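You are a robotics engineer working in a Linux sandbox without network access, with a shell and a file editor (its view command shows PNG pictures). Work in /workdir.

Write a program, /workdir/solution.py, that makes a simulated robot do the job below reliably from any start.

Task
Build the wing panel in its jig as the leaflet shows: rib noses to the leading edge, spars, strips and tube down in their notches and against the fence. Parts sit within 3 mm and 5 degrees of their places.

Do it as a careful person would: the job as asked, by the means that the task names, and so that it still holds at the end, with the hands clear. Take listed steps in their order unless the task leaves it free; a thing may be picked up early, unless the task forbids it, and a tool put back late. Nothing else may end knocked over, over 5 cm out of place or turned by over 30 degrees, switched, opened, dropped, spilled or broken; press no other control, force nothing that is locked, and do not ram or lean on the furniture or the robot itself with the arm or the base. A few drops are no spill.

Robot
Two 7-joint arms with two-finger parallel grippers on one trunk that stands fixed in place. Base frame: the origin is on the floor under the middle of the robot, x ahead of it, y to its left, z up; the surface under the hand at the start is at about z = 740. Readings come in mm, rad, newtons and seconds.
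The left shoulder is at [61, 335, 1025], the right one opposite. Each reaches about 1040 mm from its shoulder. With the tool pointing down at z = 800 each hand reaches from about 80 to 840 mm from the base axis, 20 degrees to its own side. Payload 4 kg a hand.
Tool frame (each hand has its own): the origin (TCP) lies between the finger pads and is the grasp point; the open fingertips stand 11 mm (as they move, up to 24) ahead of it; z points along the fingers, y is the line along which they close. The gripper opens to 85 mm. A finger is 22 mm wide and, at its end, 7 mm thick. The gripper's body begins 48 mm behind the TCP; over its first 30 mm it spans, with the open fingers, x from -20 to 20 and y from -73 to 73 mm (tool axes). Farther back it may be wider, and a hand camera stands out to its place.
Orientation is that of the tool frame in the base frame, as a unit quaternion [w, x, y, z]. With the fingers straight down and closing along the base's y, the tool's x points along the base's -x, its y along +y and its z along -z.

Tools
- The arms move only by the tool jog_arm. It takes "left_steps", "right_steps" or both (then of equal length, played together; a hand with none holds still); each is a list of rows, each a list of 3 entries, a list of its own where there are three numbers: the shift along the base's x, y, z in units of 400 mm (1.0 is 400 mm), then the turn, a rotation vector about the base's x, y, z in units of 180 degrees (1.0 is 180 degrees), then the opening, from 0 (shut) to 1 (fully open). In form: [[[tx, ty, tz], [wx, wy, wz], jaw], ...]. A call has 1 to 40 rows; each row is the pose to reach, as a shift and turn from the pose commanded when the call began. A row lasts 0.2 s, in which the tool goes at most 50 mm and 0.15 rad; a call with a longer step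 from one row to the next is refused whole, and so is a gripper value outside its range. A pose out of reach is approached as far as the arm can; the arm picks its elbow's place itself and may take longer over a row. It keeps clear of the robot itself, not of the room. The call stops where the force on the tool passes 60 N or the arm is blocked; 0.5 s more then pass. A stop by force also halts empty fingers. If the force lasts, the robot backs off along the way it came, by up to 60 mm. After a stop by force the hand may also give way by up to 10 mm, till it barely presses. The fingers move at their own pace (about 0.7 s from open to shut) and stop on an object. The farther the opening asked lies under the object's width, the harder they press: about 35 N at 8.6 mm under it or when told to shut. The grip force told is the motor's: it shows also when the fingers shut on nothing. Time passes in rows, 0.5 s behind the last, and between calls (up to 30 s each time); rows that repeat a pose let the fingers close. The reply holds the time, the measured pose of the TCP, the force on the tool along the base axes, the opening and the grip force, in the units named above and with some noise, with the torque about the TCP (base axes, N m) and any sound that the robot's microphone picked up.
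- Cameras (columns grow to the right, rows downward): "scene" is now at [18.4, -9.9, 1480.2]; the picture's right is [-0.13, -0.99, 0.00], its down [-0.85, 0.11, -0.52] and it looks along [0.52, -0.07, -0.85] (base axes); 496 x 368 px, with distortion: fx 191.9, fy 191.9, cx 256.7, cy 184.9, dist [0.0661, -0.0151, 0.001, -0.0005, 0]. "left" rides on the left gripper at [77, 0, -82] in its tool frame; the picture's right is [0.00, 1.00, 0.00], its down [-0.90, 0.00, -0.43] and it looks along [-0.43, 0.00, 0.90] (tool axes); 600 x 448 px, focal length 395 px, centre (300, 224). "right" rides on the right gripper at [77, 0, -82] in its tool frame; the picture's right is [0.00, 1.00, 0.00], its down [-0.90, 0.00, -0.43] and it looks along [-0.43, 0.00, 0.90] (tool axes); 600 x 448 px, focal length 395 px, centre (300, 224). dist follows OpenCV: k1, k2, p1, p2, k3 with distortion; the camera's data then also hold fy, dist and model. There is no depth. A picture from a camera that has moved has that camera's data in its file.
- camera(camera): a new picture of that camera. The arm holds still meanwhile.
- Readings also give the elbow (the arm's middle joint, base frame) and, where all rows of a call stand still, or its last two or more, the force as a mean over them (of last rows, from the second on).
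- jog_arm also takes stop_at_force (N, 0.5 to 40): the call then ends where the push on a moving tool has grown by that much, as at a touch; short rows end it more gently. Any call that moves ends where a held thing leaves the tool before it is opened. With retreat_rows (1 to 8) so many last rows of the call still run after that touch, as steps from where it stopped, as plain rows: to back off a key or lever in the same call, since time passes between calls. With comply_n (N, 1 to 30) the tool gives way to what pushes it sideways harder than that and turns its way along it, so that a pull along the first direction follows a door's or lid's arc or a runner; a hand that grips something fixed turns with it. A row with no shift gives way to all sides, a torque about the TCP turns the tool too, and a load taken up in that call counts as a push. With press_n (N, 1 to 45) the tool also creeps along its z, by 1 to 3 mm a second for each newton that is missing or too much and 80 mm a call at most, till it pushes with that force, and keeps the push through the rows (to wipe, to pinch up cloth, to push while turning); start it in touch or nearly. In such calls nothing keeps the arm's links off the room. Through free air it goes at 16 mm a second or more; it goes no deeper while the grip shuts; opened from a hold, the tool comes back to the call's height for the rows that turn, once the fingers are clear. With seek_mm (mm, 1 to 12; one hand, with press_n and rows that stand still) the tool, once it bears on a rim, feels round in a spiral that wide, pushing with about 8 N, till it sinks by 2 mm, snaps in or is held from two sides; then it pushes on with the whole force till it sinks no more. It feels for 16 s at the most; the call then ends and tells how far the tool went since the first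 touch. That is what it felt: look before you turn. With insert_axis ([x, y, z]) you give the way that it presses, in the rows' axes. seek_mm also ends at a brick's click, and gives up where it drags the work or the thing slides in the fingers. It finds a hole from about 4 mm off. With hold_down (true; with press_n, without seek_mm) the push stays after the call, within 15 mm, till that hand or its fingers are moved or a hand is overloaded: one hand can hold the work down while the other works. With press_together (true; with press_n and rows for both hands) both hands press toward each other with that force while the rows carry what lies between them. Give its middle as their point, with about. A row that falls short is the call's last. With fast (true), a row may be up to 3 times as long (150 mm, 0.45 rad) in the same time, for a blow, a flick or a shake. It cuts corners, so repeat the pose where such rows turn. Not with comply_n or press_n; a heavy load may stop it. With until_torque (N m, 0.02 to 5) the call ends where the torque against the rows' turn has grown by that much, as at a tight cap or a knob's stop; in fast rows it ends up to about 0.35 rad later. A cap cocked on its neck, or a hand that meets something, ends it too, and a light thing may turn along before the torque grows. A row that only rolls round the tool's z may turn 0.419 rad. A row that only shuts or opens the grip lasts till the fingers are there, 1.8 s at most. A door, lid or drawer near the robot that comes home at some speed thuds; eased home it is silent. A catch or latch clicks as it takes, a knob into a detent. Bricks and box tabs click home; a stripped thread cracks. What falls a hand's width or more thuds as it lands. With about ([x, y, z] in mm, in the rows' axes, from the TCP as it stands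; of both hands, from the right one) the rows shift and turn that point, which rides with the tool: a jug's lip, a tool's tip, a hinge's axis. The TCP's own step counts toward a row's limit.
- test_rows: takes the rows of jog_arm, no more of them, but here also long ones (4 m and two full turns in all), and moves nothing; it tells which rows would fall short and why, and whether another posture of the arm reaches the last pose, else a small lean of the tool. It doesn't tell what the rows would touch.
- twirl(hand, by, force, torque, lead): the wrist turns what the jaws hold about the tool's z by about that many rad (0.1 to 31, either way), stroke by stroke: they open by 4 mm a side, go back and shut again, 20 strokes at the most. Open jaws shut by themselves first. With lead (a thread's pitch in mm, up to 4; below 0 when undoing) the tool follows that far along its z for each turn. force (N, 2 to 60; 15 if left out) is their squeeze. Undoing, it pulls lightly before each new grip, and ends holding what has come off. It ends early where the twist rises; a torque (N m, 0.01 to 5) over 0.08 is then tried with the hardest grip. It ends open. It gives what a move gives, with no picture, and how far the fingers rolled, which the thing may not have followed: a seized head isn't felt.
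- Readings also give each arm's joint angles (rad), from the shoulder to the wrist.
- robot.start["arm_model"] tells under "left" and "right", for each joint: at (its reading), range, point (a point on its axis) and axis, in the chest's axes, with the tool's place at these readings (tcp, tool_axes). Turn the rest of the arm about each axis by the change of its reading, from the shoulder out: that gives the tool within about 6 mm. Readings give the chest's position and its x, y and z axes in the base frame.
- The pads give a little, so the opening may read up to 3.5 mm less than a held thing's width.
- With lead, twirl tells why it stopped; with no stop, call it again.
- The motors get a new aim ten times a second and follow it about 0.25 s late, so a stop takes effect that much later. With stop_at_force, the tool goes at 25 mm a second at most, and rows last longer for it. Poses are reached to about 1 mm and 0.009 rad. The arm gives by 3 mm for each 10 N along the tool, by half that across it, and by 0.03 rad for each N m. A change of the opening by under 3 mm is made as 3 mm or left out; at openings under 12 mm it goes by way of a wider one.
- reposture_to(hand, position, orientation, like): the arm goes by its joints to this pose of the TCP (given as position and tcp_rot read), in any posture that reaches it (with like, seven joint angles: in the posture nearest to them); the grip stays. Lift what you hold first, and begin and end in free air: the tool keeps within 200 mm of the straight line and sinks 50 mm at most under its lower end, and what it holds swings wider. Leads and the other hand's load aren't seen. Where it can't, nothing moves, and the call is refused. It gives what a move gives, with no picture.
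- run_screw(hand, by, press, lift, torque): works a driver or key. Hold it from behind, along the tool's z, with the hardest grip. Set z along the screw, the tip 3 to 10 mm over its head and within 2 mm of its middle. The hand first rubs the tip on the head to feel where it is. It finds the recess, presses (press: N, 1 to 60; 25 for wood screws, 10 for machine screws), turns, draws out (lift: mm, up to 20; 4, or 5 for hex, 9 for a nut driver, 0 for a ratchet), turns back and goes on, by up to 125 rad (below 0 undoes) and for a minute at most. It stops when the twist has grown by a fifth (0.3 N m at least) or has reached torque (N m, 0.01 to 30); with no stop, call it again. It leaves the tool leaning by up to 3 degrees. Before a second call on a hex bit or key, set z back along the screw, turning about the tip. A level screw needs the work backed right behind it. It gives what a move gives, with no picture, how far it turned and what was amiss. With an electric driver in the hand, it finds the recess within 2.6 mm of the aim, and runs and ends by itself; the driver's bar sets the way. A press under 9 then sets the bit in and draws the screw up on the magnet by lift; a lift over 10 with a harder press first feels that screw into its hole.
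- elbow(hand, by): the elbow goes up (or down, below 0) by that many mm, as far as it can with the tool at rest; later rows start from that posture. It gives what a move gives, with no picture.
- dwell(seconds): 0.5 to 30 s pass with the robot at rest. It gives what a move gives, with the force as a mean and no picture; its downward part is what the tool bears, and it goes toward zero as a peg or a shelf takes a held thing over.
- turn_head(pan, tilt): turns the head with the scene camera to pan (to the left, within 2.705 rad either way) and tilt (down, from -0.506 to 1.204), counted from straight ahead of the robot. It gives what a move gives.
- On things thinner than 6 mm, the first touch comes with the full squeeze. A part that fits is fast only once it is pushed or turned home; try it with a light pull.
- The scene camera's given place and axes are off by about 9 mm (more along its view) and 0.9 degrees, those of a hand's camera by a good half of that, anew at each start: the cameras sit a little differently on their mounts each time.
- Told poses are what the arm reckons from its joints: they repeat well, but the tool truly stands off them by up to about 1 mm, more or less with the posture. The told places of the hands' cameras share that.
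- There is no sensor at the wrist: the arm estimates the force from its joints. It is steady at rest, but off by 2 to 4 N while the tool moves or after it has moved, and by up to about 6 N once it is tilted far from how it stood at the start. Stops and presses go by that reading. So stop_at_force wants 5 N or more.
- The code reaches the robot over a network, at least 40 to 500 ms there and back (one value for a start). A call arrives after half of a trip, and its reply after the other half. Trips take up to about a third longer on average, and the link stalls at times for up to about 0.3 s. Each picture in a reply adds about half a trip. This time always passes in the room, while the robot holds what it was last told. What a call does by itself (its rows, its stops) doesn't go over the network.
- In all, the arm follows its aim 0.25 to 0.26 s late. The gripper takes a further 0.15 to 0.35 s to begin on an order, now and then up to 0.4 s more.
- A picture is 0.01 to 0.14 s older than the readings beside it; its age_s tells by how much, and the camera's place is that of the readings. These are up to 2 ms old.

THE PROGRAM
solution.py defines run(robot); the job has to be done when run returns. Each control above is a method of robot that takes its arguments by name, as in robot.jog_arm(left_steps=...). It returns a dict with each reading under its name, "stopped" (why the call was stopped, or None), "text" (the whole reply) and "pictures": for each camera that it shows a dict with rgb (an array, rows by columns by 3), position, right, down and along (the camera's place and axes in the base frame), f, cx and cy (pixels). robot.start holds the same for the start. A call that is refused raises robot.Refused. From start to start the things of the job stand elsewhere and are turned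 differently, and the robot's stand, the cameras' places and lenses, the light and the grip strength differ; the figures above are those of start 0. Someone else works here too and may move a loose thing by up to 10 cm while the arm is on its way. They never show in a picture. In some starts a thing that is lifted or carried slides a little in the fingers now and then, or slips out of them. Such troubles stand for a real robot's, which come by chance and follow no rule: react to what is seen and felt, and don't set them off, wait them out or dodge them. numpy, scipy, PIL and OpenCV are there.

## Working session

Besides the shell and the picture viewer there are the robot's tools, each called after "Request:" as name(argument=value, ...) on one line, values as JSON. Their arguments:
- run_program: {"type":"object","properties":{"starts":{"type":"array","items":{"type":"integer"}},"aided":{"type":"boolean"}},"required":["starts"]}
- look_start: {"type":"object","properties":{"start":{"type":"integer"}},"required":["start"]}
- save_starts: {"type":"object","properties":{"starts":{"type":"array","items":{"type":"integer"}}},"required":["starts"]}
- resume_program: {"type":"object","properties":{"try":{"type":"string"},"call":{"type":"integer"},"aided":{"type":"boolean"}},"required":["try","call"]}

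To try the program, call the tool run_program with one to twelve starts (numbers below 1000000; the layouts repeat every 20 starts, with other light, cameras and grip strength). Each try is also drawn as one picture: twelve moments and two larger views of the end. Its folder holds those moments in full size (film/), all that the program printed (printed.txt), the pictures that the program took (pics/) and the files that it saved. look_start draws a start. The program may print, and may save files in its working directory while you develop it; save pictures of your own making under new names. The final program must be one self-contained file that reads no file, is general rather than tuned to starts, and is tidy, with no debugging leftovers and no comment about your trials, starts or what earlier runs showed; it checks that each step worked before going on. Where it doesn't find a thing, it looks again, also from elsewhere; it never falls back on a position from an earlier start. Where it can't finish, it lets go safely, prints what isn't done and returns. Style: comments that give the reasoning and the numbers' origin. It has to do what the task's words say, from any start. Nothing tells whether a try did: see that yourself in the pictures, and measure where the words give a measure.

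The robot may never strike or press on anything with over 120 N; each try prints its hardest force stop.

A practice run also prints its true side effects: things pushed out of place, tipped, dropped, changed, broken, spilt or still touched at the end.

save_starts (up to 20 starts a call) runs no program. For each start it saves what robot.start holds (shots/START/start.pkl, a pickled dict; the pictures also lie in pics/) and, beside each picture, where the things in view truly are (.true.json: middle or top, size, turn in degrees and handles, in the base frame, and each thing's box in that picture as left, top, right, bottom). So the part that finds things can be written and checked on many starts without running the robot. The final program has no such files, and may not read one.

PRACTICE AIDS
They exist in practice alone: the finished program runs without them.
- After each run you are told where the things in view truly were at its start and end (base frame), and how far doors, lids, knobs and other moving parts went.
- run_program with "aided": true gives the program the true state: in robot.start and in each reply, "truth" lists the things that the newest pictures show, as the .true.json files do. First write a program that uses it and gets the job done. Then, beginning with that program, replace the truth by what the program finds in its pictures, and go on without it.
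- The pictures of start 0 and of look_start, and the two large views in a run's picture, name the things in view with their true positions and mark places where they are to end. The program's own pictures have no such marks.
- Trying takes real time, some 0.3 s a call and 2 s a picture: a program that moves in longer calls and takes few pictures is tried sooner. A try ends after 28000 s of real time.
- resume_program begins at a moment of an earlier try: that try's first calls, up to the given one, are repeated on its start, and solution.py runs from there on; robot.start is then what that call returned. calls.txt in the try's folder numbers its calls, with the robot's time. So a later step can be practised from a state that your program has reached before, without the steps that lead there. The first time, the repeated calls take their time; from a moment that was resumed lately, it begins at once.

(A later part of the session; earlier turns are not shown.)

```bash
cd /workdir && cat src/a_head.py src/b_view.py
```

```text
"""Builds the wing panel in its jig, in the order of the leaflet."""
from itertools import chain

import cv2
import numpy as np
from scipy.ndimage import gaussian_filter1d, map_coordinates, maximum_filter
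from scipy.optimize import least_squares
from scipy.spatial import cKDTree
from scipy.spatial.transform import Rotation

# ---------------------------------------------------------------------------------------------
# The kit (mm). All sizes were measured from close pictures of the jig and the parts.
# Jig frame: origin on the printed plan under the middle of the fifth rib, X toward the leading
# edge, Y toward the fence, Z up.
# ---------------------------------------------------------------------------------------------
BOARD = 12.3                    # plan above the table
BOARD_BOX = (-122.0, -208.0), (110.0, 184.0)
BED = 9.7                       # floor of the comb slots, the saddles and the tip's pads
FENCE_Y, FENCE_TOP = 166.5, 39.7
BAY = 40.0                      # from rib to rib
STATIONS = 160.0 - BAY * np.arange(9)
COMBS = (-55.0, 47.0)
# The printed lines: one under each rib, and six along the span.
PLAN_RIBS = STATIONS + [0.07, 0.13, 0.10, 0.12, 0.10, -0.14, -0.20, -0.26, 0.07]
PLAN_SPANS = (86.8, 75.05, 31.05, 22.8, -75.3, -100.3)
# Boxes (low corner, high corner) round all that stands on the plan.
JIG_BOXES = ([((x - 5, -166, -1), (x + 5, 167, 18.7)) for x in COMBS]
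             + [((-102, FENCE_Y, -1), (92, 176.5, FENCE_TOP))]
             + [((a, y - 7, -1), (b, y + 7, 15.8))
                for y in (-100, 100) for a, b in ((18.5, 35.5), (71, 92), (-105, -71))]
             + [((x - 11, -192.5, -1), (x + 11, -170.5, BED)) for x in (-48, 42)])

# ---------------------------------------------------------------------------------------------
# The robot.
# ---------------------------------------------------------------------------------------------
TABLE_GUESS = 740.0             # from the task; the true height comes from the jig
FINGERTIP = 24.0                # ahead of the TCP with the fingers nearly shut
WRIST = 309.5                   # wrist centre behind the TCP, from the arm model
FLYING = 100.0                  # TCP above the plan: the fingertips clear the fence by 35
REACH = 718.0                   # the wrist reaches 735 from the shoulder; keep the elbow bent


class Trouble(Exception):
    """A step that did not work out."""


def turn(axis, degrees):
    return Rotation.from_euler(axis, degrees, degrees=True).as_matrix()


def wrap(degrees):
    return (degrees + 180.0) % 360.0 - 180.0


class Pose:
    """A frame: origin p and axes R (as columns). a @ b chains frames; a(points) maps points."""

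    def __init__(self, p=(0, 0, 0), R=None):
        self.p = np.array(p, float)
        self.R = np.eye(3) if R is None else R

    def __matmul__(self, other):
        return Pose(self(other.p), self.R @ other.R)

    def __call__(self, points):
        return np.asarray(points, float) @ self.R.T + self.p

    @property
    def inv(self):
        return Pose(-self.p @ self.R, self.R.T)

    @property
    def yaw(self):
        return float(np.degrees(np.arctan2(self.R[1, 0], self.R[0, 0])))

    def shifted(self, by):
        return Pose(self.p + by, self.R)

    def nudged(self, d):
        """Moved by d[:3] mm and turned by the rotation vector d[3:] (degrees), in its own axes."""
        return self @ Pose(d[:3], Rotation.from_rotvec(d[3:6], degrees=True).as_matrix())

    def gap(self, other):
        """The nudge that leads from this frame to the other."""
        rel = self.inv @ other
        return np.r_[rel.p, Rotation.from_matrix(rel.R).as_rotvec(degrees=True)]


def level(x, y, z, yaw=0.0):
    return Pose((x, y, z), turn("z", yaw))


def hand_axes(yaw, lean=0.0, roll=0.0):
    """Tool axes with the fingers down. The camera looks along the heading yaw; a positive lean
    swings the fingertips that way, and roll tilts the line along which they close."""
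    return turn("z", yaw) @ turn("y", -lean) @ turn("x", roll) @ np.diag([-1.0, 1.0, -1.0])


def hand_angles(R):
    yaw, pitch, roll = Rotation.from_matrix(R @ np.diag([-1.0, 1.0, -1.0])).as_euler(
        "ZYX", degrees=True)
    return np.array([yaw, -pitch, roll])


# ---------------------------------------------------------------------------------------------
# Pictures.
# ---------------------------------------------------------------------------------------------
def hidden(eye, points, boxes, margin=0.0):
    """Which points are covered by one of the boxes, seen from the eye."""
    ray = eye - points
    ray = np.where(np.abs(ray) < 1e-9, 1e-9, ray)
    covered = np.zeros(len(points), bool)
    for low, high in boxes:
        a = (np.subtract(low, margin) - points) / ray
        b = (np.add(high, margin) - points) / ray
        enter, leave = np.minimum(a, b).max(1), np.maximum(a, b).min(1)
        covered |= (leave > np.maximum(enter, 0)) & (enter < 1)
    return covered


def inside(points, boxes, margin=0.0):
    """Whether any of the points lies in one of the boxes."""
    return any(((points > np.subtract(low, margin)) & (points < np.add(high, margin))).all(1).any()
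               for low, high in boxes)


def fingertip(opening):
    """How far the fingertips stand ahead of the TCP: the linkage swings them forward as they
    shut."""
    return float(np.interp(opening, (0, 17, 30, 51, 70, 85), (21.0, 21.0, 20.3, 17.4, 12.8, 7.8)))


def finger_boxes(opening):
    """Pads, the links behind them and the knuckles, in the tool frame."""
    tip, inner = fingertip(opening), opening / 2
    boxes = []
    for half, thick, back in ((11, 6.5, 0), (9, 13, 8), (19, 45, 37)):
        boxes.append(((-half, inner, -70), (half, inner + thick, tip - back)))
        boxes.append(((-half, -inner - thick, -70), (half, -inner, tip - back)))
    return boxes


def hand_boxes(opening):
    """The fingers, the gripper's body up to the wrist, and the camera."""
    return finger_boxes(opening) + [((-45, -50, -WRIST), (45, 50, -70)),
                                    ((20, -45, -125), (100, 45, -72))]


def hand_points(opening):
    """Points that fill the hand's boxes, about 10 mm apart."""
    grids = [np.meshgrid(*[np.linspace(a, b, int((b - a) / 12) + 2) for a, b in zip(*box)])
             for box in hand_boxes(opening)]
    return np.concatenate([np.stack(grid, -1).reshape(-1, 3) for grid in grids])


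class View:
    """A picture with its camera's place in the given frame; for a hand camera also the tool's."""

    def __init__(self, picture, frame=Pose(), tool=None, opening=85.0, mount=np.zeros(6),
                 gains=None):
        self.rgb = np.asarray(picture["rgb"], np.float32)
        # Square roots even out the grain between dark and bright places.
        self.tone = np.sqrt(self.rgb / self.rgb.mean((0, 1)) + 0.05)
        u, _, v = np.linalg.svd(np.array([picture[k] for k in ("right", "down", "along")]).T)
        self.told = frame.inv @ Pose(picture["position"], u @ v)
        self.camera = self.told.nudged(mount)
        self.f = picture["f"]
        # Pixel centres lie half a pixel in from the picture's corner.
        self.centre = np.array([picture["cx"], picture["cy"]]) - 0.5
        self.dist = picture.get("dist")
        self.tool, self.opening, self.gains = tool, opening, gains

    def pixels(self, points, camera=None):
        camera = camera or self.camera
        q = (points - camera.p) @ camera.R
        xy = q[..., :2] / np.maximum(q[..., 2:], 1.0)
        if self.dist is not None:
            r2 = np.minimum((xy ** 2).sum(-1, keepdims=True), 3.0)
            xy = xy * (1 + self.dist[0] * r2 + self.dist[1] * r2 ** 2)
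        return self.f * xy + self.centre

    def rays(self, uv):
        """The directions in which a hand camera sees these pixels."""
        return np.insert((uv - self.centre) / self.f, 2, 1.0, axis=-1) @ self.camera.R.T

    def sees(self, points, margin=1.0, border=4):
        """Which points lie in the picture and not behind the fingers."""
        uv = self.pixels(points)
        size = np.array(self.rgb.shape[1::-1])
        seen = ((uv > border) & (uv < size - 1 - border)).all(-1)
        if self.tool is not None:
            to_tool = self.tool.inv
            seen &= ~hidden(to_tool(self.camera.p), to_tool(points), finger_boxes(self.opening),
                            margin)
        return seen

    def sample(self, uv, image=None):
        image = self.rgb if image is None else image
        at = [uv[..., 1], uv[..., 0]]
        if image.ndim == 2:
            return map_coordinates(image, at, order=1, mode="nearest")
        return np.stack([map_coordinates(image[..., k], at, order=1, mode="nearest")
                         for k in range(image.shape[2])], -1)

    def plan(self, frame, half, cell):
        """The picture laid onto the frame's xy plane (rows along y, columns along x), and a mask
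        of what it covers."""
        xs, ys = (np.arange(-int(h / cell), int(h / cell) + 1) * cell for h in half)
        points = frame(np.stack([*np.meshgrid(xs, ys), np.zeros((len(ys), len(xs)))], -1))
        uv = self.pixels(points).astype(np.float32)
        blur = 0.4 * cell * self.f / np.linalg.norm(frame.p - self.camera.p)
        source = cv2.GaussianBlur(self.rgb, (0, 0), blur) if blur > 0.6 else self.rgb
        image = cv2.remap(source, uv[..., 0], uv[..., 1], cv2.INTER_LINEAR,
                          borderMode=cv2.BORDER_REPLICATE)
        return image, cv2.remap(self.clear(), uv[..., 0], uv[..., 1], cv2.INTER_NEAREST) > 0

    def clear(self):
        """Mask of the pixels that the fingers leave free."""
        mask = np.ones(self.rgb.shape[:2], np.uint8)
        for low, high in finger_boxes(self.opening) if self.tool is not None else ():
            ends = np.array([np.subtract(low, 3), np.add(high, 3)])
            corners = np.array([(x, y, z) for x in ends[:, 0] for y in ends[:, 1]
                                for z in ends[:, 2]])
            outline = cv2.convexHull(self.pixels(self.tool(corners)).astype(np.int32))
            cv2.fillConvexPoly(mask, outline, 0)
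        return mask

    def profiles(self, points, tangents, reach, image=None, breadth=2):
        """Brightness across lines, in quarter pixels out to reach, averaged along each line."""
        uv = self.pixels(points)
        along = self.pixels(points + 0.1 * tangents) - uv
        along /= np.linalg.norm(along, axis=1, keepdims=True) + 1e-12
        across = np.c_[-along[:, 1], along[:, 0]]
        steps = np.arange(-round(4 * reach), round(4 * reach) + 1) / 4
        line = uv[:, None] + across[:, None] * steps[None, :, None]
        values = np.mean([self.sample(line + k * along[:, None], image)
                          for k in range(-breadth, breadth + 1)], 0)
        return uv, across, values


def peaks(response):
    """Place (pixels from the middle) and height of each row's peak; none at the row's ends."""
    rows, last = np.arange(len(response)), response.shape[1] - 1
    top = response.argmax(1)
    i = np.clip(top, 1, last - 1)
    before, at, after = (response[rows, i + k] for k in (-1, 0, 1))
    shift = np.clip(0.5 * (before - after) / np.minimum(before - 2 * at + after, -1e-9), -1, 1)
    return (i + shift - last / 2) / 4, at * (top == i)


def match(layers, mask, templates, angles, cell):
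    """Slides turned templates (zero-sum weights per layer) over the layers of a plan picture.
    Returns the best score at each cell and the angle that gives it."""
    best = np.full(mask.shape, -np.inf, np.float32)
    best_angle = np.zeros(mask.shape, np.float32)
    size = np.array(templates[0].shape[::-1])
    for angle in angles:
        warp = cv2.getRotationMatrix2D(((size - 1) / 2).tolist(), -float(angle), 1)
        turned = (np.abs(warp[:, :2]) @ size).astype(int) | 1
        warp[:, 2] += (turned - size) / 2
        score = sum(cv2.filter2D(layer * mask, -1, cv2.warpAffine(template, warp, turned.tolist()),
                                 borderType=cv2.BORDER_CONSTANT)
                    for layer, template in zip(layers, templates))
        best_angle[score > best] = angle
        best = np.maximum(best, score)
    return best, best_angle


# ---------------------------------------------------------------------------------------------
# The jig.
# ---------------------------------------------------------------------------------------------
def spot_jig(view, near, half):
    """Rough pose of the jig, as blue combs and a blue fence on white paper, and its score. Its
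    origin is sought within half of the point near, and level with it."""
    cell = 4.0
    frame = Pose(near).shifted((0, 0, 10))
    image, mask = view.plan(frame, half, cell)
    blueness = (image[..., 2] - image[..., 0]) / (image[..., 2] + image[..., 0] + 10)
    blue = np.clip(blueness / 0.15, 0, 1)
    grey = image.min(2)
    white = np.clip(2.5 * grey / np.percentile(grey[mask], 98) - 1.2, 0, 1)
    x, y = np.meshgrid(np.arange(-35, 36) * cell, np.arange(-55, 56) * cell)
    paper = (np.abs(x + 6) < 108) & (np.abs(y + 12) < 188)
    bars = np.zeros(x.shape, bool)
    for low, high in JIG_BOXES:
        bars |= (x > low[0] - 1) & (x < high[0] + 1) & (y > low[1] - 1) & (y < high[1] + 1)

    def contrast(inside, outside):
        return (inside / inside.sum() - outside / outside.sum()).astype(np.float32)

    templates = [contrast(bars, ~bars), 0.5 * contrast(paper & ~bars, ~paper)]
    score, angle = match([blue, white], mask, templates, np.arange(-45, 46, 1.5), cell)
    row, col = np.unravel_index(score.argmax(), score.shape)
    p = frame(((col - mask.shape[1] // 2) * cell, (row - mask.shape[0] // 2) * cell, -10))
    return level(*p, angle[row, col]), float(score.max())


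def plan_lines():
    """Points on the printed lines, their directions, and the lines' widths."""
    rows = [(x, y, 0, 1, 0, 0, 3.0 if k < 3 else 1.0)
            for k, y in enumerate(PLAN_RIBS) for x in np.arange(-72.0, 73, 3)
            if min(abs(x - 23), abs(x - 31)) > 2]
    rows += [(x, y, 0, 0, 1, 0, 0.6) for x in PLAN_SPANS for y in np.arange(-156.0, 157, 4)
             if abs((y + 20) % 40 - 20) > 3]
    rows = np.array(rows)
    return rows[:, :3], rows[:, 3:6], rows[:, 6]


def fit_jig(view, jig, covers=(), reaches=(4, 2), doubt=(2.0, 0.3)):
    """Fits the printed lines, starting from the pose jig. covers are (pose, box) of things that
    hide some of them; doubt is how far the start may be off (mm, degrees), counted at the camera.
    Returns the pose and the share of the lines in view that were found."""
    points, tangents, widths = plan_lines()
    seen = view.sees(jig(points), 2.5) & ~hidden(jig.inv(view.camera.p), points, JIG_BOXES, 1.5)
    for pose, box in covers:
        seen &= ~hidden(pose.inv(view.camera.p), pose.inv(jig(points)), [box], 1.2)
    points, tangents, widths = points[seen], tangents[seen], widths[seen]
    if len(points) < 20:
        return jig, 0.0
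    # A line is a dark ridge; its filter is as wide as the line looks.
    sigmas = np.maximum(1.2, np.round(widths * view.f / np.linalg.norm(
        jig(points) - view.camera.p, axis=1)) / 2)
    start = camera = jig.inv @ view.camera
    weights = 0.25 / np.repeat(doubt, 3)
    pad = 14
    for reach in reaches:
        jig = view.camera @ camera.inv
        uv, across, values = view.profiles(jig(points), tangents @ jig.R.T, reach + pad,
                                           np.log(view.rgb[..., 1] + 10))
        ridge = np.zeros_like(values)
        for sigma in np.unique(sigmas):
            rows = sigmas == sigma
            ridge[rows] = gaussian_filter1d(values[rows], 4 * sigma, axis=1, order=2,
                                            truncate=6) * (4 * sigma) ** 2
        offset, strength = peaks(ridge[:, 4 * pad:-4 * pad])
        good = strength > 0.02
        if good.sum() < 15:
            return jig, 0.0
        found = uv + across * offset[:, None]

        def misfit(d, camera=camera, good=good, found=found, across=across):
            moved = camera.nudged(d)
            lines = ((view.pixels(points[good], moved) - found[good]) * across[good]).sum(1)
            return np.r_[lines, weights * start.gap(moved)]

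        fit = least_squares(misfit, np.zeros(6), loss="cauchy", f_scale=max(0.25, reach / 8))
        camera = camera.nudged(fit.x)
    agree = np.zeros(len(points), bool)
    agree[good] = np.abs(fit.fun[:-6]) < 0.5
    # Lines of one direction alone would leave the jig free to slide along them.
    ribs = tangents[:, 0] > 0
    if min(agree[ribs].sum(), agree[~ribs].sum()) < 5:
        return view.camera @ camera.inv, 0.0
    return view.camera @ camera.inv, float(agree.mean())


def calibrate(views):
    """Finds how the camera really sits on its mount from pictures of the jig taken with the hand
    turned and leant different ways: the right mount makes them all agree on one level jig.
    The views are in the frame of the jig as roughly known. Returns the mount's nudge, the jig
    in that frame and the misfit."""
    starts = [spot_jig(view, (0, 0, 0), (200, 280))[0] for view in views]
    # The bays look alike, so a view along the jig may be off by one.
    middle = np.median([start.p[1] for start in starts])
    starts = [start.shifted((0, BAY * round((middle - start.p[1]) / BAY), 0)) for start in starts]
    mount = np.zeros(6)
    for reaches, doubt in (((12, 8, 4, 2), (8, 1)), ((6, 3, 2), (3, 0.5))):
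        seen = []
        for view, start in zip(views, starts):
            view.camera = view.told.nudged(mount)
            found, share = fit_jig(view, start, reaches=reaches, doubt=doubt)
            if share > 0.6:
                seen.append((view.told, found.inv @ view.camera, found))
        if len(seen) < 3:
            raise Trouble("the jig's lines were not found in enough pictures")

        def misfit(x, seen=seen):
            gaps = [(level(*x[6:]) @ on_jig).gap(told.nudged(x[:6])) for told, on_jig, _ in seen]
            # The arm repeats to about 0.3 mm and 0.05 degrees between postures.
            return np.r_[(np.array(gaps) / np.repeat((0.3, 0.05), 3)).ravel(),
                         x[:6] / np.repeat((6.0, 0.7), 3)]

        fit = least_squares(misfit, np.r_[mount, seen[0][2].p, seen[0][2].yaw], loss="soft_l1",
                            f_scale=2.0)
        mount, jig = fit.x[:6], level(*fit.x[6:])
        starts = [jig] * len(views)
    return mount, jig, float(np.sqrt(np.mean(fit.fun ** 2)))
```

```bash
cd /workdir && cat src/c_solid.py src/d_find.py src/d_stray.py
```

```text
# ---------------------------------------------------------------------------------------------
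# The parts' shapes, and how to fit them to a picture.
# ---------------------------------------------------------------------------------------------
class Solid:
    """An outline (x, z) drawn out along y to either side; frame sets it into the part's axes."""

    def __init__(self, outline, half, frame=Pose(), step=2.0):
        a = np.array(outline, float)
        if (a[:, 0] * np.roll(a[:, 1], -1) - a[:, 1] * np.roll(a[:, 0], -1)).sum() < 0:
            a = a[::-1]
        self.outline, self.half, self.frame = a, half, frame
        corner = np.insert(a, 1, 0.0, axis=1)
        run = np.roll(corner, -1, 0) - corner
        length = np.linalg.norm(run, axis=1)
        run /= length[:, None]
        normal = np.c_[run[:, 2], run[:, 1], -run[:, 0]]
        y = np.array([0.0, 1.0, 0.0])

        def spread(span):
            count = max(1, int(span / step))
            return (np.arange(count) + 0.5) / count * span

        # Each row: a point on an edge, the edge's direction and the two faces that meet there.
        rows = []
        for i in range(len(a)):
            if length[i] > 2.5:
                rows += [(corner[i] + t * run[i] + side * half * y, run[i], normal[i], side * y)
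                         for side in (-1, 1) for t in spread(length[i])]
            if normal[i] @ normal[i - 1] < 0.9:
                rows += [(corner[i] + (t - half) * y, y, normal[i], normal[i - 1])
                         for t in spread(2 * half)]
        rows = np.array(rows)
        self.points = frame(rows[:, 0])
        self.tangents, self.faces = rows[:, 1] @ frame.R.T, rows[:, 2:] @ frame.R.T
        self.corners = frame(np.r_[corner - half * y, corner + half * y])
        self.box = self.corners.min(0), self.corners.max(0)
        self.long = int(np.argmax(self.box[1] - self.box[0]))       # the axis it is longest along
        # At its middle, with x along it.
        self.spine = Pose(np.mean(self.box, 0), turn("z", 90 if self.long else 180))

    def meets(self, a, b):
        """Whether two poses lie so near that they can only be sightings of one and the same."""
        return np.linalg.norm(a(self.spine.p) - b(self.spine.p)) < 17

    def hides(self, eye, points):
        """Which points (in the part's axes) lie behind this solid, seen from the eye."""
        eye, points = self.frame.inv(eye), self.frame.inv(points)
        ray = eye - points
        ray[np.abs(ray) < 1e-9] = 1e-9
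        # Cut each ray to the slab between the end faces, then meet it with the outline.
        ends = (np.array([-self.half, self.half]) - points[:, 1:2]) / ray[:, 1:2]
        enter, leave = np.maximum(ends.min(1), 0)[:, None], ends.max(1)[:, None]
        start, ray = points[:, None, ::2], ray[:, None, ::2]
        side = np.roll(self.outline, -1, 0) - self.outline

        def cross(a, b):
            return a[..., 0] * b[..., 1] - a[..., 1] * b[..., 0]

        slant = cross(ray, side)
        slant[np.abs(slant) < 1e-12] = 1e-12
        t, s = cross(self.outline - start, side) / slant, cross(self.outline - start, ray) / slant
        meets = (s >= 0) & (s < 1) & (t > enter)
        return (enter < leave)[:, 0] & ((meets & (t < leave)).any(1) | (meets.sum(1) % 2 == 1))

    def edges(self, view, pose, others=()):
        """Points on the edges that the view shows, with their directions, in the part's axes."""
        eye = pose.inv(view.camera.p)
        sight = eye - self.points
        sight /= np.linalg.norm(sight, axis=1, keepdims=True)
        seen = (self.faces @ sight[..., None] > 0).any((1, 2))
        seen &= ~self.hides(eye, self.points + 0.05 * self.faces.sum(1))
        seen &= view.sees(pose(self.points), 1.5)
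        for at, solid in others:
            seen[seen] = ~solid.hides(at.inv(view.camera.p), at.inv(pose(self.points[seen])))
        return self.points[seen], self.tangents[seen]


def rib_outline(notches):
    """The airfoil, with chamfered notches (middle, width, floor) in its top and one for the
    lower spar in its flat bottom."""
    xs = np.array([-75, -55, -33, -20, -7, 5, 12, 22, 33, 42, 50, 60, 68, 75.0])
    zs = np.array([9.5, 14.8, 20.3, 23.5, 25.5, 27, 27.5, 27.5, 27, 26, 24.7, 22, 18.5, 14.5])
    top = [(x, z) for x, z in zip(xs, zs) if all(abs(x - m) > w / 2 + 1.5 for m, w, _ in notches)]
    for middle, width, floor in notches:
        for side in (-1, 1):
            x = middle + side * width / 2
            top += [(x + side, np.interp(x + side, xs, zs)),
                    (x + side * 1e-3, np.interp(x, xs, zs) - 1), (x, floor)]
    bottom = [(75, 0), (32.3, 0), (31.3, 1), (31.3, 8.2), (22.7, 8.2), (22.7, 1), (21.7, 0), (-75, 0)]
    return sorted(top) + bottom


def stick(outline, length=330.0):
    return Solid(outline, length / 2, step=3.0)


def block(low, high):
    (x0, y0, z0), (x1, y1, z1) = low, high
    return Solid([(x0, z0), (x1, z0), (x1, z1), (x0, z1)], abs(y1 - y0) / 2,
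                 Pose((0, (y0 + y1) / 2, 0)), step=50.0)


def square(side):
    return [(-side / 2, 0), (side / 2, 0), (side / 2, side), (-side / 2, side)]


NOTCHES = [(27.0, 8.6, 19.7), (55.0, 6.6, 17.3), (-38.0, 6.6, 13.3)]
SOLIDS = {
    "balsa": Solid(rib_outline(NOTCHES), 1.5),
    "ply": Solid(rib_outline(NOTCHES + [(-1.0, 8.7, 13.0)]), 1.5),
    "spar": stick(square(8)),
    "strip": stick(square(6)),
    "tube": stick(square(8), 100.0),
    "leading": stick([(-6, 0), (2, 0), (6, 4), (6, 10), (2, 14), (-6, 14)]),
    "trailing": stick([(-12.5, 0), (12.5, 0), (12.5, 9), (-12.5, 3)]),
    "tip": Solid([(87.7, 0), (76.2, 21), (42, 31.4), (-14, 32.4), (-69, 25.5), (-97.5, 12.4), (-100.5, 0)],
                 6.0, Pose((0, 15, 6), turn("x", 90))),
}


def contrast_profiles(view, points, tangents, reach):
    """How fast the colour changes across edges, in quarter pixels out to reach."""
    uv, across, values = view.profiles(points, tangents, reach + 3, view.tone)
    slope = gaussian_filter1d(values, 3.0, axis=1, order=1) * 4
    return uv, across, np.linalg.norm(slope, axis=2)[:, 12:-12]


def fit_solid(views, solid, pose, doubt, pivot=(0, 0, 0), others=()):
    """Fits a solid's edges to the views, starting from pose. doubt is how far that may be off:
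    along the part's axes (mm) and about them at the pivot (degrees); 0 holds that freedom.
    Returns the pose and how clearly its edges show there (0 to 1): those along the part, and
    those across it."""
    doubt, pivot = np.array(doubt, float), Pose(pivot)
    free = np.flatnonzero(doubt)
    start = pose

    def moved(pose, d):
        full = np.zeros(6)
        full[free] = d
        return (pose @ pivot).nudged(full) @ pivot.inv

    def observe(pose, reach):
        """Contrast across each edge, and how many pixels each freedom moves that edge."""
        out = []
        for view in views:
            points, tangents = solid.edges(view, pose, others)
            uv, across, contrast = contrast_profiles(view, pose(points), tangents @ pose.R.T, reach)
            rates = [((view.pixels(moved(pose, 0.01 * d)(points)) - uv) * across).sum(1) * 100
                     for d in np.eye(len(free))]
            out.append((contrast, np.array(rates).T, tangents))
        return [np.concatenate(column) for column in zip(*out)]

    # First search the whole doubt for the most contrast: sideways and turning, then lengthwise,
    # then in height and pitch, then in roll.
    along, across = solid.long, 1 - solid.long
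    for group in 2 * [(across, 5), (along,), (2, 3 + across), (3 + along, across)]:
        if group[0] not in free:
            continue
        which = np.flatnonzero(np.isin(free, group))
        span = doubt[free[which]]
        sway = np.abs(observe(pose, 1)[1][:, which]) * span
        if len(sway) < 12:
            return pose, np.zeros(2)
        rows = np.flatnonzero(sway.sum(1) > 0.3 * sway.sum(1).max())
        rows = rows[::max(1, len(rows) // 120)]
        reach = int(min(sway.sum(1).max(), 80)) + 3
        contrast, rates, _ = observe(pose, reach)
        gain = gaussian_filter1d(np.minimum(contrast[rows], 0.12), 2.0, axis=1)
        gain = np.pad(gain - gain.mean(1, keepdims=True), ((0, 0), (1, 1)))
        trials = np.stack(np.meshgrid(*[np.linspace(-1, 1, 2 * int(np.clip(n, 2, 60)) + 1)
                                        for n in sway.max(0)]), -1).reshape(-1, len(which))
        at = np.rint(4 * ((trials * span) @ rates[rows][:, which].T + reach)).astype(int) + 1
        score = gain[np.arange(len(rows)), np.clip(at, 0, gain.shape[1] - 1)].mean(1)
        # Among equals the nearer one wins.
        d = np.zeros(len(free))
        d[which] = span * trials[np.argmax(score * (1 - 0.1 * (trials ** 2).mean(1)))]
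        pose = moved(pose, d)
    # Then to a fraction of a pixel.
    for reach in (2.5, 1.5):
        contrast, rates, tangents = observe(pose, reach)
        if len(rates) < 12:
            return pose, np.zeros(2)
        offset, strength = peaks(contrast)
        weight = np.clip(strength / 0.05, 0, 1) * (strength > 0.015)
        drift = (start @ pivot).gap(pose @ pivot)[free]
        fit = least_squares(lambda d: np.r_[weight * (rates @ d - offset),
                                            0.4 * (drift + d) / doubt[free]],
                            np.zeros(len(free)), loss="cauchy", f_scale=0.4)
        pose = moved(pose, fit.x)
    found = np.clip(strength / 0.04, 0, 1) * np.exp(-2 * (rates @ fit.x - offset) ** 2)
    lengthwise = np.abs(tangents[:, along]) > 0.7
    return pose, np.array([found[rows].mean() if rows.any() else 0.0
                           for rows in (lengthwise, ~lengthwise)])


def find_ends(view, solid, pose, reach=25):
    """Moves a stick along itself to where its long edges begin and end. Its short end edges alone
    are easily mistaken for those of the mat."""
    points, tangents = solid.edges(view, pose)
    lines = np.unique(points[np.abs(tangents[:, 1]) > 0.9] * (1, 0, 1), axis=0)
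    if not len(lines):
        return pose
    half = round(solid.half)
    ys = np.arange(-half - reach - 10, half + reach + 11)
    points = pose((lines[:, None] + np.outer(ys, (0, 1, 0))).reshape(-1, 3))
    contrast = np.minimum(contrast_profiles(view, points, pose.R[:, 1], 1)[2].max(1), 0.06)
    contrast = np.where(view.sees(points), contrast, 0.03).reshape(len(lines), -1).mean(0)
    beyond = np.abs(ys[reach:-reach]) - half
    score = np.correlate(contrast, -np.sign(beyond) * (np.abs(beyond) <= 10))
    return pose @ Pose((0, score.argmax() - reach, 0))


# ---------------------------------------------------------------------------------------------
# Finding parts by colour and shape.
# ---------------------------------------------------------------------------------------------
# Colours as log(red/green), log(blue/green) and log(green), each with its spread, in a light in
# which the cutting mat looks like MAT. Brass mirrors the lamps: it runs from gold to white.
MAT = np.array([0.325, 0.5, 0.447])
PALE = [((0.08, -0.21, 0.0), (0.05, 0.06, 0.22))]
COLOURS = {
    "balsa": [((0.165, -0.31, -0.5), (0.05, 0.06, 0.35))],
    "ply": [((0.31, -0.2, -1.27), (0.07, 0.15, 0.35)), ((0.42, -0.39, -1.15), (0.05, 0.07, 0.3))],
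    "spar": [((0.19, -0.47, -0.17), (0.06, 0.08, 0.28))],
    "strip": [((0.0, 0.04, -0.97), (0.07, 0.09, 0.47))],
    "tube": [((0.27, -1.1, -0.7), (0.06, 0.15, 0.35)), ((0.2, -0.87, -0.3), (0.08, 0.15, 0.5)),
             ((0.08, -0.62, 0.1), (0.06, 0.12, 0.2)), ((-0.02, -0.2, 0.15), (0.06, 0.25, 0.2))],
    "leading": PALE, "trailing": PALE, "tip": PALE,
}


def white_balance(rgb, earlier):
    """The gains that make the mat, the only green thing about, look like MAT; the earlier ones
    if the picture shows too little of it."""
    rgb = rgb[::4, ::4].reshape(-1, 3)
    green = (rgb[:, 1] > 1.25 * rgb[:, 0]) & (rgb[:, 1] > 0.95 * rgb[:, 2]) & (rgb[:, 1] > 40)
    return MAT / np.percentile(rgb[green], 60, axis=0) if green.mean() > 0.05 else earlier


def likeness(view, rgb, kind, fallen=False):
    """How well colours from a view suit a kind of part, from 0 to 1. One that has fallen may
    catch the light in other ways: a balsa rib that lies flat looks pale."""
    tones = np.moveaxis(np.log(rgb * view.gains + 0.03), -1, 0)
    best, slack = 0.0, 1.5 if fallen else 1.0
    for middle, spread in COLOURS[kind] + (PALE if fallen and kind == "balsa" else []):
        red, green, blue = tones
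        # A channel that is burnt out may truly be as much brighter as the colour needs.
        green = np.where(rgb[..., 1] > 243, np.maximum(green, blue - middle[1]), green)
        red = np.where(rgb[..., 0] > 243, np.maximum(red, green + middle[0]), red)
        off = (np.stack([red - green, blue - green, green], -1) - middle) / spread / slack
        best = np.maximum(best, np.exp(-0.5 * (off ** 2).sum(-1)))
    return np.minimum(1.5 * best, 1).astype(np.float32)


def colour_suits(view, kind, pose):
    """Whether what lies at this pose has that kind's colour. Shaded sides included, a part's own
    colour scores over 0.3 and any other under 0.15."""
    mask = np.zeros(view.rgb.shape[:2], np.uint8)
    outline = cv2.convexHull(np.rint(view.pixels(pose(SOLIDS[kind].corners))).astype(np.int32))
    colours = view.rgb[cv2.fillConvexPoly(mask, outline, 1) & view.clear() > 0]
    return len(colours) > 0 and likeness(view, colours, kind).mean() > 0.2


def footprint(solid, cell):
    """The solid seen from above: its face, a band along its sides and a cap beyond its ends."""
    low, high = solid.box
    half = (np.maximum(-low, high)[:2] + 16) / cell
    xs, ys = (np.arange(-int(h), int(h) + 1) * cell for h in half)
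    hull = cv2.convexHull(solid.corners[:, :2].astype(np.float32))
    depth = np.array([[cv2.pointPolygonTest(hull, (x, y), True) for x in xs] for y in ys])
    along = np.meshgrid(xs, ys)[solid.long]
    beyond = (along < low[solid.long]) | (along > high[solid.long])
    face = np.clip(depth / cell + 0.5, 0, 1)
    # Seen aslant, a tall part's side face widens it, so the band starts farther out.
    gap = 2 + 0.2 * high[2]
    sides = ~beyond & (depth < -gap) & (depth > -gap - 5)
    across = np.abs(np.meshgrid(xs, ys)[1 - solid.long] - (low + high)[1 - solid.long] / 2)
    ends = beyond & (depth < -2.5) & (depth > -12) & (across < max(cell, min(high - low) / 2))
    return [(m / m.sum()).astype(np.float32) for m in (face, sides, ends)]


def spot(view, kind, middle, half, angles, count=3, cell=2.0):
    """Rough poses of parts of a kind beside the board, as (score, pose), best first. Their origin
    lies within half of the point middle, and level with it; angles are the turns to try."""
    solid = SOLIDS[kind]
    face, sides, ends = footprint(solid, cell)
    turns = np.radians(angles)
    size = np.array(face.shape[::-1]) * cell / 2
    margin = np.max(np.abs(np.outer(np.cos(turns), size))
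                    + np.abs(np.outer(np.sin(turns), size[::-1])), 0)
    height = solid.box[1][2] * (0.6 if solid.box[1][2] > 20 else 0.9)
    image, mask = view.plan(Pose(middle).shifted((0, 0, height)), half + margin, cell)
    offsets = np.stack(np.meshgrid(*[(np.arange(n) - n // 2) * cell for n in mask.shape[::-1]],
                                   [0.0]), -1)[:, :, 0]
    points = offsets + middle
    mask &= ~((points[..., :2] > BOARD_BOX[0]) & (points[..., :2] < BOARD_BOX[1])).all(-1)
    like = likeness(view, image, kind)
    # Bare mat under the face counts against it; places out of view count for nothing. Only its
    # two free ends tell the tube from a stretch of a longer stick.
    around = -0.6 * sides - (1.0 if kind == "tube" else 0.3) * ends
    score, angle = match([like - 0.25, like], mask, [face, around], angles, cell)
    score[(np.abs(offsets[..., :2]) > half).any(-1)] = -1
    found = []
    for _ in range(count):
        best = np.unravel_index(score.argmax(), score.shape)
        pose = level(*points[best], angle[best])
        found.append((float(score[best]), pose))
        score[(np.abs(pose.inv(points)[..., :2]) < np.maximum(size - 10, 8)).all(-1)] = -1
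    return found


# ---------------------------------------------------------------------------------------------
# Finding a part that has fallen and may lie anyhow, from several views.
# ---------------------------------------------------------------------------------------------
def changes(view, before):
    """How surely each pixel differs from an earlier picture from nearly the same place."""
    rays = view.rays(np.moveaxis(np.indices(view.rgb.shape[:2])[::-1], 0, -1))
    uv = before.pixels(view.camera.p - rays * view.camera.p[2] / np.minimum(rays[..., 2:], -0.01))
    now, then = (cv2.GaussianBlur(each.tone, (0, 0), 0.7) for each in (view, before))
    then = cv2.remap(then, uv.astype(np.float32), None, cv2.INTER_LINEAR,
                     borderMode=cv2.BORDER_REPLICATE)
    then *= np.median(now / then, (0, 1))
    # What a shift by a pixel explains is no change.
    excess = np.maximum(now - cv2.dilate(then, None), cv2.erode(then, None) - now).clip(0)
    return np.clip(np.linalg.norm(excess, axis=2) / 0.03 - 0.3, 0, 1)


class Clues:
    """Where a view shows the outline of something that has a kind's colour, is none of the known
    things (pose, solid) and, if there is a picture from before, is new: a map for each of 16
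    directions that the outline may face."""

    def __init__(self, view, kind, known, before=None):
        self.view = view
        down, right = np.gradient(cv2.GaussianBlur(view.tone, (0, 0), 0.8), axis=(0, 1))
        like = 0.2 + 0.8 * likeness(view, view.rgb, kind, fallen=True)
        if before is not None:
            like *= 0.1 + 0.9 * changes(view, before)
        maps = []
        for angle in np.arange(16) * np.pi / 8:
            c, s = np.cos(angle), np.sin(angle)
            edge = (np.linalg.norm(c * right + s * down, axis=2)
                    - 2 * np.linalg.norm(c * down - s * right, axis=2))
            within, without = (cv2.warpAffine(like, np.array([[1, 0, k * c], [0, 1, k * s]]),
                                              like.shape[::-1]) for k in (1.7, -2))
            clue = np.clip(edge / 0.025, 0, 1) * within * (1 - 0.3 * without)
            maps.append(cv2.GaussianBlur(clue, (0, 0), 0.8))
        # What cannot be seen speaks neither for nor against a part.
        seen = np.pad(view.clear()[3:-3, 3:-3], 3)
        self.maps = np.where(seen, maps, 0.15).astype(np.float32)
        explained = np.zeros(self.maps.shape, bool)
        for pose, solid in known:
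            points, tangents = solid.edges(view, pose)
            seen = view.camera.inv @ pose
            for way in (1, -1):
                explained[self.cells(seen(points),
                                     way * np.cross(seen(points), tangents @ seen.R.T))] = True
        explained = maximum_filter(explained, (3, 5, 5), mode="wrap")
        self.maps[explained] = np.minimum(self.maps[explained], 0.15)

    def cells(self, points, normals):
        """The maps' cells for outlines at points that face along normals (in the camera's axes)."""
        uv = self.view.f * points[..., :2] / points[..., 2:] + self.view.centre
        u, v = (np.clip(np.rint(uv[..., k]), 0, self.maps.shape[2 - k] - 1).astype(int)
                for k in (0, 1))
        facing = np.rint(np.arctan2(normals[..., 1], normals[..., 0]) * 8 / np.pi).astype(int)
        return facing % 16, v, u

    def at(self, points, normals):
        return self.maps[self.cells(points, normals)]

    def along(self, a, b):
        """The mean clue on the lines from the points a to the points b, on their better side."""
        a, b = (self.view.camera.inv(end)[:, None] for end in (a, b))
        points, normals = a + (b - a) * np.linspace(0.05, 0.95, 8)[:, None], np.cross(a, b)
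        return np.maximum(self.at(points, normals).mean(1), self.at(points, -normals).mean(1))

    def rate(self, solid, R, p):
        """The mean clue on the solid's outline, for many poses (axes R, origins p) at once."""
        some = slice(None, None, len(solid.points) // 90 | 1)
        points, tangents, faces = solid.points[some], solid.tangents[some], solid.faces[some]
        eyes = ((self.view.camera.p - p)[:, None] @ R)[:, 0]
        # The outline runs where one face turns toward the eye and the other away.
        front, back = (eyes @ faces[:, k].T > (points * faces[:, k]).sum(1) for k in (0, 1))
        pose, edge = np.nonzero(front != back)
        sight = points[edge] - eyes[pose]
        normals = np.cross(sight, tangents[edge])
        normals *= np.sign((normals * faces.sum(1)[edge]).sum(1, keepdims=True))
        seen = np.stack([sight, normals], 1) @ (R.transpose(0, 2, 1) @ self.view.camera.R)[pose]
        return np.bincount(pose, self.at(seen[:, 0], seen[:, 1])) / np.bincount(pose)


def straight_edges(clues, known, count=80):
    """Straight edges of the right colour in space, as pairs of ends: each one that a view shows
    is set at the heights at which the other views show it too. Those that run along the known
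    points are left out."""
    heights = np.arange(-BOARD, 65, 1.5)
    heights = np.stack(np.meshgrid(heights, heights), -1).reshape(-1, 2, 1)
    found = []
    for clue in clues:
        view = clue.view
        # Wood stands out from the mat in red, and from the plan in blue.
        for channel in (0, 2):
            segments = cv2.createLineSegmentDetector().detect(
                np.ascontiguousarray(view.rgb[..., channel], np.uint8))[0]
            for uv in () if segments is None else segments.reshape(-1, 2, 2):
                length = np.linalg.norm(uv[1] - uv[0])
                rays = view.rays(uv)
                if length < 12 or clue.along(*(view.camera.p + rays[:, None]))[0] < 0.3:
                    continue
                a, b = np.moveaxis(view.camera.p + rays * (heights - view.camera.p[2]) / rays[:, 2:],
                                   1, 0)
                lying = np.abs(b - a)[:, 2] < 0.6 * np.linalg.norm(b - a, axis=1)
                a, b = a[lying], b[lying]
                score = np.mean([other.along(a, b) for other in clues], 0)
                best = score.argmax()
                found.append((score[best] + 0.1 * np.log(length), a[best], b[best]))
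    edges, known = [], cKDTree(known)
    for _, a, b in sorted(found, key=lambda edge: -edge[0]):
        if len(edges) < count and known.query(np.linspace(a, b, 5))[0].max() > 3 and all(
                np.linalg.norm(np.cross([a - c, b - c], d - c), axis=1).max()
                > 1.5 * np.linalg.norm(d - c) for c, d in edges):
            edges.append((a, b))
    return edges


def rate(clues, solid, R, p):
    """The mean clue over all views. No part lies in the table, and one that falls so short a way
    seldom turns over."""
    sunk = (R[:, 2] @ solid.corners.T).min(1) + p[:, 2] < -BOARD - 4
    return (np.mean([clue.rate(solid, R, p) for clue in clues], 0) - sunk
            - 0.1 * np.maximum(-R[:, 2, 2], 0))


def scatter(clues, solid, pose, shifts, turns, keep):
    """The best of the poses shifted and turned from this one in the axes of the solid's spine, as
    (score, pose)."""
    spine = pose @ solid.spine
    R = spine.R @ turns.as_matrix() @ solid.spine.R.T
    p = spine(shifts) - R @ solid.spine.p
    score = rate(clues, solid, R, p)
    return [(float(score[k]), Pose(p[k], R[k])) for k in np.argsort(-score)[:keep]]


def climb(clues, solid, pose, random):
    """The nearest peak of the score, by random steps that get smaller."""
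    tilt = np.degrees(2 / solid.box[1][solid.long])
    for size in np.geomspace(1, 0.15, 14):
        steps = random.normal(size=(70, 6)) * (random.random((70, 6)) < 0.4)
        steps *= size * np.array([10, 2, 2, 12, tilt, tilt])
        steps[0] = 0
        turns = Rotation.from_rotvec(steps[:, 3:], degrees=True)
        score, pose = scatter(clues, solid, pose, steps[:, :3], turns, 1)[0]
    return score, pose


def spins(random, count):
    """Turns about x by any angle, half of them also end for end."""
    angles = np.c_[random.choice((0, 180), count), random.uniform(0, 360, count)]
    return Rotation.from_euler("zx", angles, degrees=True)


def distinct(found, solid, known):
    """The finds best first, without those that lie at a better one or among the known points."""
    kept, known = [], cKDTree(known)
    for score, pose in sorted(found, key=lambda find: -find[0]):
        if (not any(solid.meets(pose, better) for _, better in kept)
                and (known.query(pose(solid.points))[0] < 3.5).mean() < 0.4):
            kept.append((score, pose))
    return kept


def find_strays(clues, solid, known):
    """Solids in any pose, as (score, pose), best first."""
    random = np.random.default_rng(0)
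    # Lay a point of one of the solid's long edges on each edge found, at any roll about it.
    frames = np.stack([solid.tangents, solid.faces[:, 0],
                       np.cross(solid.tangents, solid.faces[:, 0])], 1)
    lengthwise = np.flatnonzero(np.abs(solid.tangents[:, solid.long]) > 0.95)
    seeds = []
    for a, b in straight_edges(clues, known):
        rows = random.choice(lengthwise, 1500)
        R = Rotation.align_vectors([b - a], [(1, 0, 0)])[0] * spins(random, 1500)
        R = R.as_matrix() @ frames[rows]
        p = (a + b) / 2 - (R @ solid.points[rows, :, None])[..., 0]
        score = rate(clues, solid, R, p)
        seeds += [(score[k], Pose(p[k], R[k])) for k in np.argsort(score)[-2:]]
    seeds.sort(key=lambda seed: -seed[0])
    return distinct([climb(clues, solid, pose, random) for _, pose in seeds[:60]], solid, known)


def refine_stray(clues, solid, pose):
    """The best pose about this one, rolled and turned end for end as it may be."""
    random = np.random.default_rng(0)
    shifts = random.normal(size=(12000, 3)) * (10, 2.5, 2.5)
    seeds = scatter(clues, solid, pose, shifts, spins(random, 12000), 20) + [(0, pose)]
    return max((climb(clues, solid, seed, random) for _, seed in seeds), key=lambda find: find[0])
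```

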